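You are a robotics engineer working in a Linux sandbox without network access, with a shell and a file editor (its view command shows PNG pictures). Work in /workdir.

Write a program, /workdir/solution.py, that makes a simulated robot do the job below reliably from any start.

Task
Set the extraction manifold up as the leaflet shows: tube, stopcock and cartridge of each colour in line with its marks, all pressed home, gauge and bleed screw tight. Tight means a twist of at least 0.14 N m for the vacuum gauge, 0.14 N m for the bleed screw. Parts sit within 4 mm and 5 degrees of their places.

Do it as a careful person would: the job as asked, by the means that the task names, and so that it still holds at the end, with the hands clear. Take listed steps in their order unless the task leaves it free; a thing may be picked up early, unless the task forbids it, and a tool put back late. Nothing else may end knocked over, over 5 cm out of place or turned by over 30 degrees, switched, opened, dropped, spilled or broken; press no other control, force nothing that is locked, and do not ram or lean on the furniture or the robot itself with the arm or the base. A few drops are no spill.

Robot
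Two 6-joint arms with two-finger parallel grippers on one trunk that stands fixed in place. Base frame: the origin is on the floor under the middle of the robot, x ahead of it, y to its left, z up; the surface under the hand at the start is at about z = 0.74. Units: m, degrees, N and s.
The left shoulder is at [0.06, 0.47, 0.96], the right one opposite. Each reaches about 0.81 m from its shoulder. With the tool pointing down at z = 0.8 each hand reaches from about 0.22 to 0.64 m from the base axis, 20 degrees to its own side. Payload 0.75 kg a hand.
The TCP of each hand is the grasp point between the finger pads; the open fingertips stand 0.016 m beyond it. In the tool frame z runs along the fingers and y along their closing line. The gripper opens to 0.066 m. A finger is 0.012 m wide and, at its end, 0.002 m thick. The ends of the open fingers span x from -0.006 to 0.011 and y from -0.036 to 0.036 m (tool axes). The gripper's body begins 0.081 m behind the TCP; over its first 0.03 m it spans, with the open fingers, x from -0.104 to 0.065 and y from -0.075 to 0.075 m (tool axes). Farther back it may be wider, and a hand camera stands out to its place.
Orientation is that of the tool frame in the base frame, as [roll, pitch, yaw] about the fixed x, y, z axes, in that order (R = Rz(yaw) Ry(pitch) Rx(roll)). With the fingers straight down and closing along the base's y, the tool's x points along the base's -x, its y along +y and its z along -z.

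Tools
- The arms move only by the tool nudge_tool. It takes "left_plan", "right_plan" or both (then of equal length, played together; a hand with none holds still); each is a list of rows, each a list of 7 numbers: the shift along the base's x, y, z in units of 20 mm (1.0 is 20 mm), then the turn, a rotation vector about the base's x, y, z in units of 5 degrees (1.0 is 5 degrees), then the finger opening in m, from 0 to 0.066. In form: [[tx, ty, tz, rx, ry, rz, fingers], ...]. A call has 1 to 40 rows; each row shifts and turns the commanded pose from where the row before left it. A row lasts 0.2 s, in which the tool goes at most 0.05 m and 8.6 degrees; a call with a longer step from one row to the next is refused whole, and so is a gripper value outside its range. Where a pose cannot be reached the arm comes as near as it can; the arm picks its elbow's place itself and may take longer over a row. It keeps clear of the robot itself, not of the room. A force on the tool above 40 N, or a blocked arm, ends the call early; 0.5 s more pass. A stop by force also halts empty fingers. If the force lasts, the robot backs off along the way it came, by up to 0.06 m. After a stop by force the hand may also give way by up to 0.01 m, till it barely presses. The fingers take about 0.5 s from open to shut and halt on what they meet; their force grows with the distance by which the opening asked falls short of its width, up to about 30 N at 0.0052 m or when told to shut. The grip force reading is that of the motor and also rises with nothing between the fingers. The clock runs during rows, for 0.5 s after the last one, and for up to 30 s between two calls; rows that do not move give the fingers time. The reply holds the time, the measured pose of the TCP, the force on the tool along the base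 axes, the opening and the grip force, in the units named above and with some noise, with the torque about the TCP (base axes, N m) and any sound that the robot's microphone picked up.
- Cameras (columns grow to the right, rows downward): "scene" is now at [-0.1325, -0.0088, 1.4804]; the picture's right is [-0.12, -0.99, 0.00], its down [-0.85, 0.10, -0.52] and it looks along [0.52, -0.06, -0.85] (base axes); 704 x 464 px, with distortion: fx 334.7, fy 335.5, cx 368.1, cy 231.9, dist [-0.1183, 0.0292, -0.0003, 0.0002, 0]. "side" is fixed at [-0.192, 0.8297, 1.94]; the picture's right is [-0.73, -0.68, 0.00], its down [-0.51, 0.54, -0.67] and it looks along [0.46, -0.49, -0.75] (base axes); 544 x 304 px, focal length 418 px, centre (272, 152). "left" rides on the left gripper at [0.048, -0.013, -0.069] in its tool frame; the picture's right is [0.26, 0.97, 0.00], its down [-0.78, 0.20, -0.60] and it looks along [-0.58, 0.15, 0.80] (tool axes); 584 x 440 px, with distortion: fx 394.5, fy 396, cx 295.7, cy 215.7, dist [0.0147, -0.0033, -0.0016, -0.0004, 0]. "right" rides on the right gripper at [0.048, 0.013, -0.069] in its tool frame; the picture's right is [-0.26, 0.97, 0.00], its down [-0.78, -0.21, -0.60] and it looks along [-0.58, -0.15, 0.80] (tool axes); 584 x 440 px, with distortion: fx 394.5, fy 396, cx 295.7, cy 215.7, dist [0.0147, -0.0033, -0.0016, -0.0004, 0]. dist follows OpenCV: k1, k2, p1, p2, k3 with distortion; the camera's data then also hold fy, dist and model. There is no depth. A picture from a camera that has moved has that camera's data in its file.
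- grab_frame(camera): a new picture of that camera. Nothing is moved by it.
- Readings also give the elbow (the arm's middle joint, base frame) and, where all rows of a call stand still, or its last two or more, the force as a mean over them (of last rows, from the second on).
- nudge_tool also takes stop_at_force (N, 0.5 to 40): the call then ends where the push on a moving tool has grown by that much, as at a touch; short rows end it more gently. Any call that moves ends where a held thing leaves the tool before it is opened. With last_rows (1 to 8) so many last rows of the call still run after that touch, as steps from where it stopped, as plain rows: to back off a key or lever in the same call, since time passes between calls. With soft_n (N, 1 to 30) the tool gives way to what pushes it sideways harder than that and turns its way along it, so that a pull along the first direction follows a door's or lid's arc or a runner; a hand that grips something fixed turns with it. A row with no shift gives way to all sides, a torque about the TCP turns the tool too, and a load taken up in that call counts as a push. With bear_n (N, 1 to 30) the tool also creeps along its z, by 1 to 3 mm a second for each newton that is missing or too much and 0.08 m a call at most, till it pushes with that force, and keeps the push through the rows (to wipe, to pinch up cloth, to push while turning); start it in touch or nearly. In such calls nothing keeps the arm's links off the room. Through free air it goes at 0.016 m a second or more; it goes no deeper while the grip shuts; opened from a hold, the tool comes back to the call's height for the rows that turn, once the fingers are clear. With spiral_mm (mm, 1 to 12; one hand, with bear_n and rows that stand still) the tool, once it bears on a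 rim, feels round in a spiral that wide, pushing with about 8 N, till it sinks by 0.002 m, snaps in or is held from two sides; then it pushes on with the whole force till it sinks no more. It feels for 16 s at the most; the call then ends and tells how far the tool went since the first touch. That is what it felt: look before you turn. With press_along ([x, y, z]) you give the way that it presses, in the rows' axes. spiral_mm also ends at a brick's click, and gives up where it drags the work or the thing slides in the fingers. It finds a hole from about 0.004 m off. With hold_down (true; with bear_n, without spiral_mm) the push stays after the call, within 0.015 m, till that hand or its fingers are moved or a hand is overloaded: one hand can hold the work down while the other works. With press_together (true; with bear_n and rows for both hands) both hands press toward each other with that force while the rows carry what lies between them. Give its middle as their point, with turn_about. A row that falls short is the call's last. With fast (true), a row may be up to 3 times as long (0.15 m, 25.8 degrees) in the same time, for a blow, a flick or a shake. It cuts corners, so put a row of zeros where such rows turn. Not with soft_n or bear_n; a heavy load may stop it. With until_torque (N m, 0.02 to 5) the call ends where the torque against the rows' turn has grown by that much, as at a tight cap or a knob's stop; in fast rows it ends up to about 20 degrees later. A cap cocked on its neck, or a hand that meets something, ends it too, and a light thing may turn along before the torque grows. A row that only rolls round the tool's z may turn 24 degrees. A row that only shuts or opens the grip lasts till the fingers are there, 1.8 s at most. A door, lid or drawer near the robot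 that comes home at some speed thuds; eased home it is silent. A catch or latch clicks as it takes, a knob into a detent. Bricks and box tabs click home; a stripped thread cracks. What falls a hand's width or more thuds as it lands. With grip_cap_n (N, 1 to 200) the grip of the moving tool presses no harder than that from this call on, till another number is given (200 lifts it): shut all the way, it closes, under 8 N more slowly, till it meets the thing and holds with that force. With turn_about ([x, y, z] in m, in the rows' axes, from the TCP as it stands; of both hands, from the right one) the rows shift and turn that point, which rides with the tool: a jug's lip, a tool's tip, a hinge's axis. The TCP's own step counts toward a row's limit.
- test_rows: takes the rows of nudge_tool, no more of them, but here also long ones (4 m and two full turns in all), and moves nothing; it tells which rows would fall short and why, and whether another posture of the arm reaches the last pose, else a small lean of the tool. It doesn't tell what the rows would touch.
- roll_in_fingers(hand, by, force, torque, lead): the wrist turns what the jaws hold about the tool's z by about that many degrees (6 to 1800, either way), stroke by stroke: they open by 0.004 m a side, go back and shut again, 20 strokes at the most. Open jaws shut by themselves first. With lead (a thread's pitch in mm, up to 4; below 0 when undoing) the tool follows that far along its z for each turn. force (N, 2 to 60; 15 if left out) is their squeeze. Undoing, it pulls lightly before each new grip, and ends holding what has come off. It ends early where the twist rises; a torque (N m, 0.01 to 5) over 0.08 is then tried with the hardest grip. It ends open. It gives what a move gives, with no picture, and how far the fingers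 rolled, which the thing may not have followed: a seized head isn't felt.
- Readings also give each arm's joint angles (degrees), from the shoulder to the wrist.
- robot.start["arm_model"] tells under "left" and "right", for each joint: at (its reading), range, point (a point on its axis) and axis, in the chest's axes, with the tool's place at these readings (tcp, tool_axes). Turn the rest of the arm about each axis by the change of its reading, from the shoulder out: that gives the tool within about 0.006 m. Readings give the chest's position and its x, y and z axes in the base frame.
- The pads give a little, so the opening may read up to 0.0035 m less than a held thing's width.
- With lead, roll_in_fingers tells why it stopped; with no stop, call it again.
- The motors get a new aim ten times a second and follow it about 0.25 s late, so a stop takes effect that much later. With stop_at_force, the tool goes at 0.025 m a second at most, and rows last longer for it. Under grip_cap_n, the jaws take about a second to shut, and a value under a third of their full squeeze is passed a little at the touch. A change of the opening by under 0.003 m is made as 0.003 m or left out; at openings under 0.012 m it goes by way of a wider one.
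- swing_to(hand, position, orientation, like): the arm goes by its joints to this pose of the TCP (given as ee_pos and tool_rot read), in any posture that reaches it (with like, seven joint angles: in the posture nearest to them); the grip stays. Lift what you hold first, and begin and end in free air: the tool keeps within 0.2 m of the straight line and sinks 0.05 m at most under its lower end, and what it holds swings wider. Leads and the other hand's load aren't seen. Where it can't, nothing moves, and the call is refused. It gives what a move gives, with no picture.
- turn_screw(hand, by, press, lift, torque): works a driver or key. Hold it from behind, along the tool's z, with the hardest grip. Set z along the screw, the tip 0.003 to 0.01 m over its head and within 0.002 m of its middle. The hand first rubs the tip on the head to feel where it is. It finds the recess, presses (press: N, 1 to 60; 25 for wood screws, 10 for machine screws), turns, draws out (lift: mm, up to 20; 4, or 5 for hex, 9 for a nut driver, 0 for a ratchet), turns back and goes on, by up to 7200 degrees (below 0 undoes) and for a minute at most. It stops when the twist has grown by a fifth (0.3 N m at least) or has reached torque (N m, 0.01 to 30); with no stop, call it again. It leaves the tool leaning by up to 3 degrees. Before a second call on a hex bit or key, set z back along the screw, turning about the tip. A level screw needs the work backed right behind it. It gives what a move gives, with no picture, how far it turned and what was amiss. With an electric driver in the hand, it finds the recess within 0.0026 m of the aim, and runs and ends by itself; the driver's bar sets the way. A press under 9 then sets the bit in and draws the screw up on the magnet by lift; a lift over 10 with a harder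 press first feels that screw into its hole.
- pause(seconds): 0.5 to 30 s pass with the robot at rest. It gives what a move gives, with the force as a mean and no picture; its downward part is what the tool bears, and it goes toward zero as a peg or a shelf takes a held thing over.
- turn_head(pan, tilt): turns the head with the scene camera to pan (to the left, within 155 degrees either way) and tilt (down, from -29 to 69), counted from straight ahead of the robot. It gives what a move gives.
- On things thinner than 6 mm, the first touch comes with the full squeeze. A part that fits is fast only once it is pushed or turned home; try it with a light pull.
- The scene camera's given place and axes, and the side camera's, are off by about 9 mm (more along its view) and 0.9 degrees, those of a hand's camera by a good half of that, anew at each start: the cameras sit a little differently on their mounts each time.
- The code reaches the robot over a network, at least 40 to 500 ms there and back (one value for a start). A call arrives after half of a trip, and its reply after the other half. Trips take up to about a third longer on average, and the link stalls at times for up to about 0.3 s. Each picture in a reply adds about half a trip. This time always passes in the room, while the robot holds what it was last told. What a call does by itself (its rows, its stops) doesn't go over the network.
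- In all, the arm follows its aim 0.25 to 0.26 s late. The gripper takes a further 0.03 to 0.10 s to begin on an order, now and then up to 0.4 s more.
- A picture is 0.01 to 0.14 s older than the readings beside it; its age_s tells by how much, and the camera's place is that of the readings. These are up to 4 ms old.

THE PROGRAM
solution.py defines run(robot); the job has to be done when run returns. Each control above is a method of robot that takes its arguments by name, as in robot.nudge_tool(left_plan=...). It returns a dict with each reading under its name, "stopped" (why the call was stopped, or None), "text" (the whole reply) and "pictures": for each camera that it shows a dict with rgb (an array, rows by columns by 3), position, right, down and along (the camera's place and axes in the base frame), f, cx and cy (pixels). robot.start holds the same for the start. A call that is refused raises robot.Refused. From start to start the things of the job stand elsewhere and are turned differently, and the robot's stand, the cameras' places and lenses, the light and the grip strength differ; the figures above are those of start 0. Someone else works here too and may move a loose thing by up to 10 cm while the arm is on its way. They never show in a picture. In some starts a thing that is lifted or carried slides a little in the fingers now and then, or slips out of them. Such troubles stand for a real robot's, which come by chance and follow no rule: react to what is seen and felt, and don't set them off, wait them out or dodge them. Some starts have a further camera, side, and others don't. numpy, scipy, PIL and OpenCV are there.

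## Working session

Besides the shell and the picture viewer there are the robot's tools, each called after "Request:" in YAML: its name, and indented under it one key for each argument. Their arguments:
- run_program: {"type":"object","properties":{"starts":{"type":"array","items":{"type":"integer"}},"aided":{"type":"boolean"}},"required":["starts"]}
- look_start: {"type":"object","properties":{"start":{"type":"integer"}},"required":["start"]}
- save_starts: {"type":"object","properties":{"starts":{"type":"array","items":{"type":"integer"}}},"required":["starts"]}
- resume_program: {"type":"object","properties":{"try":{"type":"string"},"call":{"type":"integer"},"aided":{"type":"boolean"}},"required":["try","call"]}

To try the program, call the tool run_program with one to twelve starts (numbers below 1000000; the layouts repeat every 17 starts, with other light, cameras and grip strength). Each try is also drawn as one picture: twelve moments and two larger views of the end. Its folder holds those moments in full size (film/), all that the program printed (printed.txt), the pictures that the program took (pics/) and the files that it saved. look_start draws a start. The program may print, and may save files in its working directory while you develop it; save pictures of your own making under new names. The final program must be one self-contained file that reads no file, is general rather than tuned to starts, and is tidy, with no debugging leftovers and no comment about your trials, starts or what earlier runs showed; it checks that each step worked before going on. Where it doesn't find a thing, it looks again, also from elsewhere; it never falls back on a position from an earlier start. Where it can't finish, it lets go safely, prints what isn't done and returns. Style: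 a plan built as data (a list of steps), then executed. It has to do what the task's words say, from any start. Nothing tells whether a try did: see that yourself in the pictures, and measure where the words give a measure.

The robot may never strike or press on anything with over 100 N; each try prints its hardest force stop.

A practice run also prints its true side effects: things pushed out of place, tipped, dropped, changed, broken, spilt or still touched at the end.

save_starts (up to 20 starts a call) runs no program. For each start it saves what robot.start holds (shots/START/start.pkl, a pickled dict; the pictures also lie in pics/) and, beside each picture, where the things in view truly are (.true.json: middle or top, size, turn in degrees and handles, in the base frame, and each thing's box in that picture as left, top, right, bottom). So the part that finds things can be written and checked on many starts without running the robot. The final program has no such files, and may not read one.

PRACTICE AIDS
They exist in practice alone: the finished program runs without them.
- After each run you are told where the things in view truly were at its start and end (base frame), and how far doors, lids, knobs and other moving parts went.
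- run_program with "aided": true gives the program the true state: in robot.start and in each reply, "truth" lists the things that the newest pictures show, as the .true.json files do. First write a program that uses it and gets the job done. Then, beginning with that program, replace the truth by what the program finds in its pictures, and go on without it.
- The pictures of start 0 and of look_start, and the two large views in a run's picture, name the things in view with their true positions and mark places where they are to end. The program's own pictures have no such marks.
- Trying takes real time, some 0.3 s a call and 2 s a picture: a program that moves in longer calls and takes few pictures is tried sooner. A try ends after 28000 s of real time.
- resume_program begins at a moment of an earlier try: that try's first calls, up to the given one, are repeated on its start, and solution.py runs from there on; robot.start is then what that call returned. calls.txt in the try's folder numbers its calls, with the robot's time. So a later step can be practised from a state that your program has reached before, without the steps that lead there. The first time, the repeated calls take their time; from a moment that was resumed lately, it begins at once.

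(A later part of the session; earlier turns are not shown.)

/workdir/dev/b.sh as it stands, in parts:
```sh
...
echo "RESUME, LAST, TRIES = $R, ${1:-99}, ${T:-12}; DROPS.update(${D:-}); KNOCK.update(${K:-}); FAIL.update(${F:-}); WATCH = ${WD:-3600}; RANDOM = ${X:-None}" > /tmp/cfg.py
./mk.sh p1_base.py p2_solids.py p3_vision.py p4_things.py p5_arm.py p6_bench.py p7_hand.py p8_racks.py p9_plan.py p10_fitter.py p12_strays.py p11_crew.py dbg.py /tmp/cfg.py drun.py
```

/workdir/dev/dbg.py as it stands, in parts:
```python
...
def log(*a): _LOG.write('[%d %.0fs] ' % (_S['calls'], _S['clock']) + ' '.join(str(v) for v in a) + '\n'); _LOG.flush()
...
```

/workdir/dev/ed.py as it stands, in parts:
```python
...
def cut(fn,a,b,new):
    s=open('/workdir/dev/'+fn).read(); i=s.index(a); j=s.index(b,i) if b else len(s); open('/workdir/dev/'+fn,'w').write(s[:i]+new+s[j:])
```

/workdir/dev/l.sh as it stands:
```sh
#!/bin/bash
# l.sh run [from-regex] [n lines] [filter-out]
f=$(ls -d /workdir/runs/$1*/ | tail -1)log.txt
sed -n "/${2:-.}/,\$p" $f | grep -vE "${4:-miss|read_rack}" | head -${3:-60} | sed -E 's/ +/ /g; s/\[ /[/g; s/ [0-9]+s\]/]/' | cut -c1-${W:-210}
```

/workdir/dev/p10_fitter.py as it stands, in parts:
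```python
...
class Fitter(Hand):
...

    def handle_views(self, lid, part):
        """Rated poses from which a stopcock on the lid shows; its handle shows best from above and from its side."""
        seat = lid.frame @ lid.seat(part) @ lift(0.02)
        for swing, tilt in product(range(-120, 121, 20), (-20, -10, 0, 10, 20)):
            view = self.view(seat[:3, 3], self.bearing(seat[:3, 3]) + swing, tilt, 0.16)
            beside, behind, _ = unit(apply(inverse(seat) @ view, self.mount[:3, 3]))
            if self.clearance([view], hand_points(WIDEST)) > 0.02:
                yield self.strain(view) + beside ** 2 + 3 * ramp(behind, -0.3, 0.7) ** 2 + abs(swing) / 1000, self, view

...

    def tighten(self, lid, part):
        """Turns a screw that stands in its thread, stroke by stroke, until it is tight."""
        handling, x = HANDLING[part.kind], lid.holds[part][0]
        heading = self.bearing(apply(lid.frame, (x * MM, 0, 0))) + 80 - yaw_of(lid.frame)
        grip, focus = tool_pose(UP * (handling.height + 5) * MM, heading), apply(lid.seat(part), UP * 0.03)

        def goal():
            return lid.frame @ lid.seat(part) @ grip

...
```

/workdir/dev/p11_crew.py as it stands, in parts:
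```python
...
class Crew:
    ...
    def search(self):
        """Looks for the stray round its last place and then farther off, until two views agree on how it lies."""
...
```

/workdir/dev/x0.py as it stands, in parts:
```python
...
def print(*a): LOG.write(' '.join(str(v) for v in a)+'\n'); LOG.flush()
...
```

```bash
cd /workdir/dev; W=170 ./l.sh 059_start113 'HANDLE' 200 'miss|regard_load|stance|glance<look|find<look' | grep -vE 'nudge . [0-9]+ go<' | sed -n 1,50p
```

```text
[701] HANDLE purple left -23.9 cost 0.23 [0.241 -0.176 0.954]
[701] TRUE unseen lid purple stopcock
[713] nudge l 1 grip<close_on<twist<align_handles F [5.8 -6. 0.9] w11.2 z881.9
[714] nudge l 25 lower<twist<align_handles F [-6.3 9.3 -1. ] w11.1 z881.7
[715] nudge l 2 ease<twist<align_handles F [-3.5 4.6 -5.5] w11.1 z881.8
[716] nudge l 1 grip<let_go<twist<align_handles F [-1.6 2.2 -1. ] w23.0 z881.9
[719] CHECK lid stopcock (0.1 0.2 0.2|-0.1 0.0 -23.7) s0.84
[719] HANDLE purple left -23.7 cost 0.23 [0.269 -0.174 0.947]
[719] TRUE unseen lid purple stopcock
[728] nudge l 1 grip<close_on<twist<align_handles F [-3.4 4.8 1. ] w10.9 z883.0
[729] nudge l 25 lower<twist<align_handles F [-7.1 12.7 0.2] w11.1 z883.0
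[730] nudge l 2 ease<twist<align_handles F [-2.3 3.7 -4.9] w11.1 z883.1
[731] nudge l 1 grip<let_go<twist<align_handles F [-1.7 2.8 -0.8] w23.0 z883.2
[734] CHECK lid stopcock (0.2 0.3 0.1|-0.1 0.0 -23.8) s0.83
[734] HANDLE purple left -23.8 cost 0.23 [0.262 -0.179 0.948]
[734] TRUE unseen lid purple stopcock
[741] nudge l 1 grip<close_on<twist<align_handles F [4.5 -4.4 10. ] w10.9 z880.3
[742] nudge l 25 lower<twist<align_handles F [-4.5 9. 0.3] w10.6 z880.1
[743] nudge l 2 ease<twist<align_handles F [-0.5 2.3 -4.4] w10.6 z880.2
[744] nudge l 1 grip<let_go<twist<align_handles F [-0.3 1.4 -1.2] w22.5 z880.2
[747] CHECK lid stopcock (0.1 0.2 0.1|-0.1 0.0 -23.6) s0.83
[747] HANDLE purple left -23.6 cost 0.23 [0.269 -0.177 0.947]
[747] TRUE unseen lid purple stopcock
[756] nudge l 1 grip<close_on<twist<align_handles F [4.1 -3.9 0.3] w11.2 z882.6
[757] nudge l 25 lower<twist<align_handles F [-1. 1.7 2.8] w11.1 z882.4
[758] nudge l 2 ease<twist<align_handles F [-1.8 2.1 -0.2] w11.1 z882.5
[759] nudge l 1 grip<let_go<twist<align_handles F [2.2 -2.1 -1.6] w23.0 z882.5
[762] CHECK lid stopcock (0.1 0.2 0.1|-0.1 0.1 -23.8) s0.83
[762] HANDLE purple left -23.8 cost 0.23 [0.269 -0.177 0.947]
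[762] TRUE unseen lid purple stopcock
[769] nudge l 1 grip<close_on<twist<align_handles F [0.4 -3.2 8.5] w11.1 z882.4
[770] nudge l 25 lower<twist<align_handles F [-4.2 8.3 -0.8] w11.1 z882.2
[771] nudge l 2 ease<twist<align_handles F [-4.7 7.8 -7.4] w11.1 z882.9
[772] nudge l 1 grip<let_go<twist<align_handles F [-1.1 2.7 0. ] w23.0 z883.1
[775] CHECK lid stopcock (0.1 0.2 0.1|-0.1 0.0 -23.8) s0.83
[775] HANDLE purple left -23.8 cost 0.23 [0.269 -0.176 0.947]
[775] TRUE unseen lid purple stopcock
[775] CRASH Hopeless('the purple stopcock does not turn to its mark') align_handles:2823
```

```bash
cd /workdir/dev; cp bak17/p11_crew.py p11_crew.py; cp bak17/p1_base.py p1_base.py; cat > /tmp/e.py <<'EOF'
from ed import *
cut('p10_fitter.py','    def handle_views(self','    def tighten(self','')
EOF
PYTHONPATH=.:$PYTHONPATH python /tmp/e.py; cat ed.py; grep -n "def tighten" p10_fitter.py; for x in "052_start73 red" "053_start101 yellow"; do set -- $x; W=130 ./l.sh $1 "===== $2 stopcock" 120 'miss|fit p' | grep -vE 'nudge . [0-9]+ go<' | sed '/CHECK lid/q' | sed -E 's/tilts.*//; s/<insert<deliver//'; done; grep -l Stations t*.py; sed -n 176,265p p9_plan.py
```

```text
def sub(fn,a,b,n=1):
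    s=open('/workdir/dev/'+fn).read(); assert a in s,(fn,a); open('/workdir/dev/'+fn,'w').write(s.replace(a,b) if n==0 else s.replace(a,b,n))
def cut(fn,a,b,new):
    s=open('/workdir/dev/'+fn).read(); i=s.index(a); j=s.index(b,i) if b else len(s); open('/workdir/dev/'+fn,'w').write(s[:i]+new+s[j:])
353:    def tighten(self, lid, part):
[448] ===== red stopcock right cost 0.42 tilt 28 head 115 turns 0 0
[450] CHECK stopcock rack stopcock (-0.1 0.0 0.3|0.5 0.2 0.3) s0.90
[455] nudge r 1 grip<close_on<fetch<fit F [-0.6 -0.6 7.7] w10.6 z785.0
[466] over (0, 0) (0.4 -0.6 12.5|0.1 -0.2 0.2)
[466] TRUE red stopcock in lid [-72.7 -4.7 139. ] yaw 0.0 
[467] nudge r 6 push<snap_in F [3.7 9.6 12.6] w10.4 z885.4
[468] load (-0.1 -0.2 2.2|-0.3 -0.3 0.1) slid (-0.3 1.0 1.5|0.8 0.5 1.1)
[468] TRUE red stopcock in lid [-74.6 -3.5 128. ] yaw 0.0 
[469] nudge r 6 push<snap_in F [0.8 1.8 16.1] w10.6 z885.0
[469] PUSH 10 False
[470] load (-0.4 0.4 1.8|0.2 -0.4 0.4) slid (-0.3 1.0 1.7|0.7 0.3 1.3)
[470] TRUE red stopcock in lid [-73.6 -3.6 128. ] yaw 0.0 
[471] nudge r 6 push<snap_in F [2. 6.5 23.4] w10.6 z881.9 heard: snap
[471] PUSH 16 True
[472] nudge r 3 ease<snap_in F [-5.4 -11.9 -3.1] w10.4 z884.1
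[472] TRUE red stopcock in lid [-73.6 -3.6 129. ] yaw 4.0 
[473] nudge r 1 grip<let_go F [-4.7 -9.1 -2. ] w22.4 z886.5
[475] CHECK lid stopcock (-0.3 0.1 0.7|0.3 0.0 4.2) s0.90
[459] ===== yellow stopcock right cost 0.08 tilt 10 head 115 turns 0 0
[461] CHECK stopcock rack stopcock (0.1 -0.1 0.4|0.4 -0.2 -0.5) s0.85
[466] nudge r 1 grip<close_on<fetch<fit F [-3.6 -2. 4.3] w10.8 z783.5
[479] over (0, 0) (-0.2 -0.5 11.2|-0.1 0.1 -0.0)
[479] TRUE yellow stopcock in lid [-40.8 -5.8 138. ] yaw 0.0 
[480] nudge r 6 push<snap_in F [-5.2 -10. 4. ] w10.5 z885.5
[481] load (0.4 -0.9 2.1|-0.6 -0.4 -3.8) slid (-0.5 0.8 -1.3|0.6 0.4 0.2)
[481] TRUE yellow stopcock in lid [-39.7 -4.9 128. ] yaw 0.0 
[482] nudge r 6 push<snap_in F [2.1 3.1 19.3] w10.5 z885.6
[482] PUSH 10 False
[483] load (-0.1 -0.5 2.0|0.2 -0.1 0.3) slid (-0.5 0.9 -1.3|0.7 0.3 0.4)
[483] TRUE yellow stopcock in lid [-39.7 -4.9 128. ] yaw 4.0 
[484] nudge r 6 push<snap_in F [-4. -7.4 20.9] w10.5 z884.4 heard: snap
[484] PUSH 16 True
[485] nudge r 2 ease<snap_in F [3.9 5.7 -2.2] w10.5 z884.5
[485] TRUE yellow stopcock in lid [-39.7 -4.9 127. ] yaw 4.0 
[486] nudge r 1 grip<let_go F [2.9 6.3 -1.2] w22.7 z884.5
[488] CHECK lid stopcock (0.0 0.0 0.2|0.1 -0.1 3.0) s0.81
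t30.py
t31.py
t62.py
            upright = held_at((0, 0, handling.height), 0, 0)
            best = best + np.minimum(*[2 * stands.strain(hand, over, upright, True) for hand in hands])
        return best


class Stations:
    """Plans the moves of the open tank, on a grid of stands that has its present one in it."""

    def __init__(self, bench, hands):
        self.bench, self.hands, self.efforts = bench, hands, {}
        (x, y), yaw = bench.tank.frame[:2, 3], yaw_of(bench.tank.frame)
        xs, ys = [v + 0.02 * np.arange(min(round((low - v) / 0.02), 0), max(round((high - v) / 0.02), 0) + 1)
                  for v, low, high in ((x, 0.26, 0.62), (y, -0.24, 0.24))]
        self.shape = (36, len(xs), len(ys))
        self.here = [np.ravel_multi_index((k, np.abs(xs - x).argmin(), np.abs(ys - y).argmin()), self.shape)
                     for k in (0, 18)]
        limit = np.full(self.shape, STRETCH - 0.02)
        limit.flat[self.here] = STRETCH
        self.stands = Stands(xs[:, None], ys, yaw + 10.0 * np.arange(36)[:, None, None], limit)

    def frame(self, index):
        k, i, j = np.unravel_index(index, self.shape)
        return planar(self.stands.x[i, 0], self.stands.y[j], self.stands.yaw[k, 0, 0], BENCH)

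    def next_move(self, phases, aside=None):
        """The first move of the best plan for phases, which are lists of errands, with one thing out of the way."""
        bench, costs = self.bench, 0.0
        for index in reversed(range(len(phases))):
            gone = [aside] + [errand.source for phase in phases[:index] for errand in phase if not errand.part]
            obstacles = [t for t in bench.things if t not in bench.tank.stack + gone]
            room = self.stands.room(bench.ground & ~footprints(obstacles) | footprints([bench.tank]))
            empty = bench.carrier not in bench.tank.stack + gone[1:]
            costs = costs + 0.3 * ramp(room, 0.02, -0.01) ** 2 + self._cost(phases[index])
            costs, leads, holds = self._spread(costs, room, LONG_WALLS + END_WALLS * empty)
        here = min(self.here[:1 + empty], key=lambda node: costs.flat[node])
        log('COST %.2f' % costs.flat[here])  #D
        node, count, frames = leads[here], costs.size, []
        hand, wall = holds[node // count - 1] if node >= count else (None, None)
        while node >= count:
            frames.append(self.frame(node % count))
            node = leads[node]
        return Move(costs.flat[here], here != self.here[0], hand, wall, frames)

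    def _cost(self, errands):
        """The cost of a phase at each stand, by the hardest errand of each kind."""
        for errand in errands:
            if errand.name not in self.efforts:
                self.efforts[errand.name] = np.broadcast_to(errand.effort(self.hands, self.stands), self.shape)
        return sum(np.max([self.efforts[errand.name] for errand in errands if errand.kind == kind], 0)
                   for kind in {errand.kind for errand in errands})

    def _spread(self, goal_costs, room, walls):
        """The least cost from each stand on, by way of holds on the tank's walls and the moves they allow.
        Nodes are the stands, first with no hold and then with each; leads gives the next node on the way."""
        count, cells = goal_costs.size, np.arange(goal_costs.size).reshape(self.shape)
        toll = np.where(room > -0.015, 1 + 60 * ramp(room, 0.025, -0.015) ** 3, np.inf)
        holds, edges = [], []
        for hand, wall in product(self.hands, walls):
            grip = held_at((wall.x, wall.y, WALL_HEIGHT + 15), wall.heading, wall.tilt)
            strain = self.stands.strain(hand, np.eye(4), grip, most_roll=115)
            rate = (toll * (wall.price + 3 * strain)).ravel()
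            holds.append((hand, wall))
            first, able = len(holds) * count, np.flatnonzero(np.isfinite(rate))
            edges += [(able + first, able, REGRASP + strain.flat[able]), (able, able + first, np.full(len(able), 1e-6))]
            for step in ((1, 0, 0), (0, 1, 0), (0, 0, 1), (0, 1, 1), (0, 1, -1)):
                others = np.roll(np.pad(cells, ((0, 0), (1, 1), (1, 1)), constant_values=-1), step, (0, 1, 2))
                others = others[:, 1:-1, 1:-1].ravel()[able]
                joined = (others >= 0) & np.isfinite(rate[others])
                ends = able[joined], others[joined]
                weights = 0.01 * np.linalg.norm(step) * (rate[ends[0]] + rate[ends[1]])
                edges += [(ends[0] + first, ends[1] + first, weights), (ends[1] + first, ends[0] + first, weights)]
        goal, goals = (len(holds) + 1) * count, np.flatnonzero(np.isfinite(goal_costs))
        edges.append((np.full(len(goals), goal), goals, goal_costs.flat[goals] + 1e-6))
        sources, targets, weights = map(np.concatenate, zip(*edges))
        costs, leads = dijkstra(csr_matrix((weights, (sources, targets)), (goal + 1, goal + 1)), indices=goal,
                                return_predecessors=True)
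        return costs[:count].reshape(self.shape), np.where(leads == goal, -1, leads), holds


def errands_for(bench):
    """For each kind of thing, the errands that are still to be done."""
    errands = {kind: [] for kind in HANDLING}
    for thing in (bench.carrier, bench.lid):
        if thing not in bench.tank.stack:
            errands[thing.name].append(Errand(thing.name, thing, None, bench.tank, lift(STACKING[thing.name])))
    for rack in bench.racks:
        for part in rack.holds:
            target = bench.carrier if part.kind == "tube" else bench.lid
            errands[part.kind].append(Errand(part.kind, rack, part, target, seat_for(part)))
    return errands
```

```bash
cd /workdir/dev; grep -E '^\[(479|481|483|488) .*fit p' /workdir/runs/053_start101/log.txt | grep -v stance | sed -E 's/ +/ /g' | cut -c1-150;  grep -E '^\[(466|468|470|475) .*fit p' /workdir/runs/052_start73/log.txt | grep -v stance| sed -E 's/ +/ /g' | cut -c1-150; cat > t117.py <<'EOF'
import re,glob,numpy as np
rows=[]
for f in sorted(glob.glob('/workdir/runs/05[238]_*/log.txt')):
    kind=None
    for l in open(f):
        m=re.search(r'===== \S+ (\S+) ',l)
        if m: kind=m.group(1)
        m=re.search(r'fit p(\d+) glance<snap_in\S* s([\d.]+) w([\d.]+) d([\d.]+) n(\d+) ch \[(.*?)\] \[(.*?)\]',l)
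        if m:
            s,w,d=map(float,m.group(2,3,4)); ch=np.array(m.group(6).split(),float); r=np.array(m.group(7).split(),float)
            snd=(w>0.1 and d<3) if s>0.6 and np.linalg.norm(ch)<(6 if s>0.75 else 2) else (s>0.45 and w>0.25 and d<2.5)
            rows.append((kind,snd,s,w,abs(r[2]),f[14:26],m.group(1)))
for k in ('stopcock','cartridge'):
    v=[r for r in rows if r[0]==k]; print(k,len(v),'unsound',sum(not r[1] for r in v),'yaw ch pct',np.percentile([r[4] for r in v],[50,90,99,100]))
    print([r[2:] for r in v if not r[1]][:20])
EOF
python t117.py
```

```text
[479 1056s] fit p161 regard_load<glance<look<line_up s0.72 w0.50 d1.52 n60 ch [-0.8 -0.3 -1.3] [1.2 0.5 3.7]
[479 1056s] fit p161 glance<look<line_up<descend s0.86 w0.73 d0.36 n350 ch [-0.2 -0.1 -0.1] [-0.2 0.1 0. ]
[481 1058s] fit p162 regard_load<glance<snap_in<insert s0.60 w0.27 d1.57 n57 ch [-0.7 -0.6 -0.9] [0.7 0.5 0.4]
[481 1058s] fit p162 regard_load<glance<snap_in<insert s0.66 w0.31 d2.76 n60 ch [-0.9 0.7 -2.6] [1.5 0.8 3.2]
[481 1058s] fit p162 glance<snap_in<insert<deliver s0.82 w0.67 d0.35 n318 ch [ 0.6 -0.8 -0.1] [-0.2 0.1 0.2]
[483 1060s] fit p163 regard_load<glance<snap_in<insert s0.65 w0.19 d1.54 n60 ch [-0.8 -0.5 -0.9] [0.8 0.4 0.6]
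[483 1060s] fit p163 regard_load<glance<snap_in<insert s0.72 w0.31 d2.97 n55 ch [-0.9 0.6 -2.4] [1.1 0.5 3.3]
[483 1060s] fit p163 glance<snap_in<insert<deliver s0.87 w0.80 d0.38 n304 ch [-0.1 0.4 0.1] [-0.1 0.1 0. ]
[488 1066s] fit p164 glance<check_part<insert<deliver s0.84 w0.69 d0.35 n304 ch [-0.1 -0.5 -0.1] [-0.2 -0. -0. ]
[466 1128s] fit p157 regard_load<glance<look<line_up s0.77 w0.48 d1.10 n76 ch [-0.7 0.2 0.2] [1. 0.6 1.1]
[466 1128s] fit p157 glance<look<line_up<descend s0.82 w0.60 d0.40 n262 ch [ 0.3 0. -0.3] [-0.1 0. 0. ]
[468 1130s] fit p158 regard_load<glance<snap_in<insert s0.73 w0.56 d1.16 n70 ch [-0.7 0.3 0.3] [0.8 0.5 1.3]
[468 1130s] fit p158 glance<snap_in<insert<deliver s0.78 w0.47 d0.47 n281 ch [-0. -0.2 -0.1] [-0. 0.1 0.2]
[470 1133s] fit p159 regard_load<glance<snap_in<insert s0.75 w0.47 d1.22 n66 ch [-0.7 0.3 0.5] [0.7 0.4 1.5]
[470 1133s] fit p159 glance<snap_in<insert<deliver s0.74 w0.62 d0.41 n283 ch [-0.4 0.3 0.2] [-0.1 0.1 -0.1]
[475 1139s] fit p160 glance<check_part<insert<deliver s0.74 w0.49 d0.59 n126 ch [ 0.4 -0.2 -0. ] [-0.2 -0. 0.2]
stopcock 298 unsound 0 yaw ch pct [0.  0.2 0.3 0.3]
[]
cartridge 319 unsound 2 yaw ch pct [0.    0.1   0.182 0.3  ]
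[(0.29, 0.29, np.float64(0.0), '052_start86/', '223'), (0.38, 0.38, np.float64(0.0), '052_start86/', '224')]
```

```bash
cd /workdir/dev; ls; wc -l p*.py; cat fin.sh; grep -n "def grips_for" -A45 p9_plan.py
```

```text
TR.pkl
b.sh
bak10
bak11
bak12
bak13
bak14
bak15
bak16
bak17
bak5
bak6
bak7
bak8
bak9
clean049.py
clean054.py
dbg.py
drun.py
dv.py
e1.py
e10.py
e11.py
e12.py
e2.py
e3.py
e4.py
e40.py
e5.py
e50.py
e51.py
e6.py
e60.py
e61.py
e7.py
e8.py
e9.py
e_body.py
ed.py
fin.sh
fl.py
geo.py
l.sh
m.py
maps.pkl
mk.sh
mont.py
names.py
p10_fitter.py
p11_crew.py
p12_strays.py
p13_run.py
p1_base.py
p2_solids.py
p3_vision.py
p4_things.py
p5_arm.py
p6_bench.py
p7_hand.py
p8_racks.py
p9_plan.py
plot.py
pm.py
r.py
s.sh
t1.py
t10.py
t100.py
t101.py
t102.py
t103.py
t11.py
t110.py
t111.py
t112.py
t113.py
t114.py
t115.py
t116.py
t117.py
t12.py
t13.py
t14.py
t15.py
t16.py
t17.py
t18.py
t19.py
t2.py
t20.py
t21.py
t22.py
t23.py
t24.py
t25.py
t26.py
t27.py
t28.py
t29.py
t3.py
t30.py
t31.py
t32.py
t33.py
t34.py
t4.py
t40.py
t41.py
t5.py
t50.py
t51.py
t52.py
t53.py
t54.py
t55.py
t56.py
t57.py
t58.py
t59.py
t6.py
t60.py
t61.py
t62.py
t63.py
t64.py
t65.py
t66.py
t67.py
t68.py
t69.py
t7.py
t70.py
t71.py
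t72.py
t73.py
t74.py
t75.py
t76.py
t77.py
t8.py
t80.py
t81.py
t82.py
t83.py
t9.py
t90.py
t91.py
t92.py
t93.py
t94.py
t95.py
t96.py
t97.py
unused.py
x.sh
x0.py
xrun.py
   504 p10_fitter.py
   302 p11_crew.py
   254 p12_strays.py
    10 p13_run.py
   107 p1_base.py
   170 p2_solids.py
   310 p3_vision.py
   205 p4_things.py
   228 p5_arm.py
   139 p6_bench.py
   278 p7_hand.py
   105 p8_racks.py
   265 p9_plan.py
    13 plot.py
    12 pm.py
  2902 total
#!/bin/bash
# clean build -> /workdir/solution.py
cd /workdir/dev; python - <<'P'
parts='p1_base p2_solids p3_vision p4_things p5_arm p6_bench p7_hand p8_racks p9_plan p10_fitter p12_strays p11_crew p13_run'.split()
text='\n\n\n'.join(''.join(l for l in open(p+'.py') if not l.rstrip().endswith('#D')).strip('\n') for p in parts)+'\n'
open('/workdir/solution.py','w').write(text)
P
python -m py_compile /workdir/solution.py; python names.py /workdir/solution.py; wc -l /workdir/solution.py; grep -nE '\b(log|truth|rel|fmt|checkpoint)\(' /workdir/solution.py | grep -v 'np.log'
45:def grips_for(kind):
46-    """The tool's poses in a thing's axes, each with a cost for being awkward."""
47-    handling = HANDLING[kind]
48-    for heading in handling.headings or (0,):
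49-        for tilt in handling.tilts:
50-            grip, awkward = held_at((0, 0, handling.height), heading, tilt), 0.15 * (tilt / 40) ** 2 + 0.05 * (tilt < 0)
51-            awkward += ramp(tilt, 35, 60) ** 2
52-            if kind == "stopcock":
53-                awkward += abs(wrap(heading - 90)) / 1000
54-                if heading > 0:
55-                    grip = pose(apply(planar(0, 0, heading), (OFF_HANDLE, 0, 0))) @ grip
56-            yield grip, awkward
57-
58-
59-class Stands:
60-    """Places and directions that a thing may have on the bench, as arrays that broadcast."""
61-
62-    def __init__(self, x, y, yaw, limit=STRETCH):
63-        self.x, self.y, self.yaw, self.limit = x, y, yaw, limit
64-
65-    @classmethod
66-    def at(cls, frame):
67-        return cls(*frame[:2, 3], yaw_of(frame))
68-
69-    def place(self, point):
70-        cos, sin = np.cos(np.radians(self.yaw)), np.sin(np.radians(self.yaw))
71-        return self.x + cos * point[0] - sin * point[1], self.y + sin * point[0] + cos * point[1]
72-
73-    def strain(self, hand, seat, grip, is_round=False, most_roll=150):
74-        """What it costs the hand to hold a thing at that seat of each stand; infinite if it cannot."""
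75-        wrist = grip @ pose(-UP * hand.linkage.hand)
76-        x, y, z = hand.linkage.shoulder
77-        xs, ys = self.place((seat if is_round else seat @ wrist)[:3, 3])
78-        away = np.hypot(xs - x, ys - y) + is_round * wrist[0, 3]
79-        stretch = np.hypot(away, BENCH + (seat @ wrist)[2, 3] - z) / (hand.linkage.upper + hand.linkage.fore)
80-        roll = 0 if is_round else wrap(np.degrees(np.arctan2(ys - y, xs - x)) - self.yaw - heading_of(seat @ grip))
81-        return np.where((stretch < self.limit) & (np.abs(roll) < most_roll), stretch_cost(stretch), np.inf)
82-
83-    def apart(self, tool, points, size):
84-        """How far a hand's points are from a box (mm) at each stand, at least."""
85-        points, half, gap = apply(tool, points), np.array(size) * MM / 2, -np.inf
86-        points = points[points[:, 2] < BENCH + 2 * half[2] + 8 * MM]
87-        for angle in (self.yaw, self.yaw + 90, heading_of(tool), heading_of(tool) + 90):
88-            cos, sin, skew = np.cos(np.radians(angle)), np.sin(np.radians(angle)), np.radians(angle - self.yaw)
89-            along = np.multiply.outer(cos, points[:, 0]) + np.multiply.outer(sin, points[:, 1])
90-            middle = cos * self.x + sin * self.y
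```

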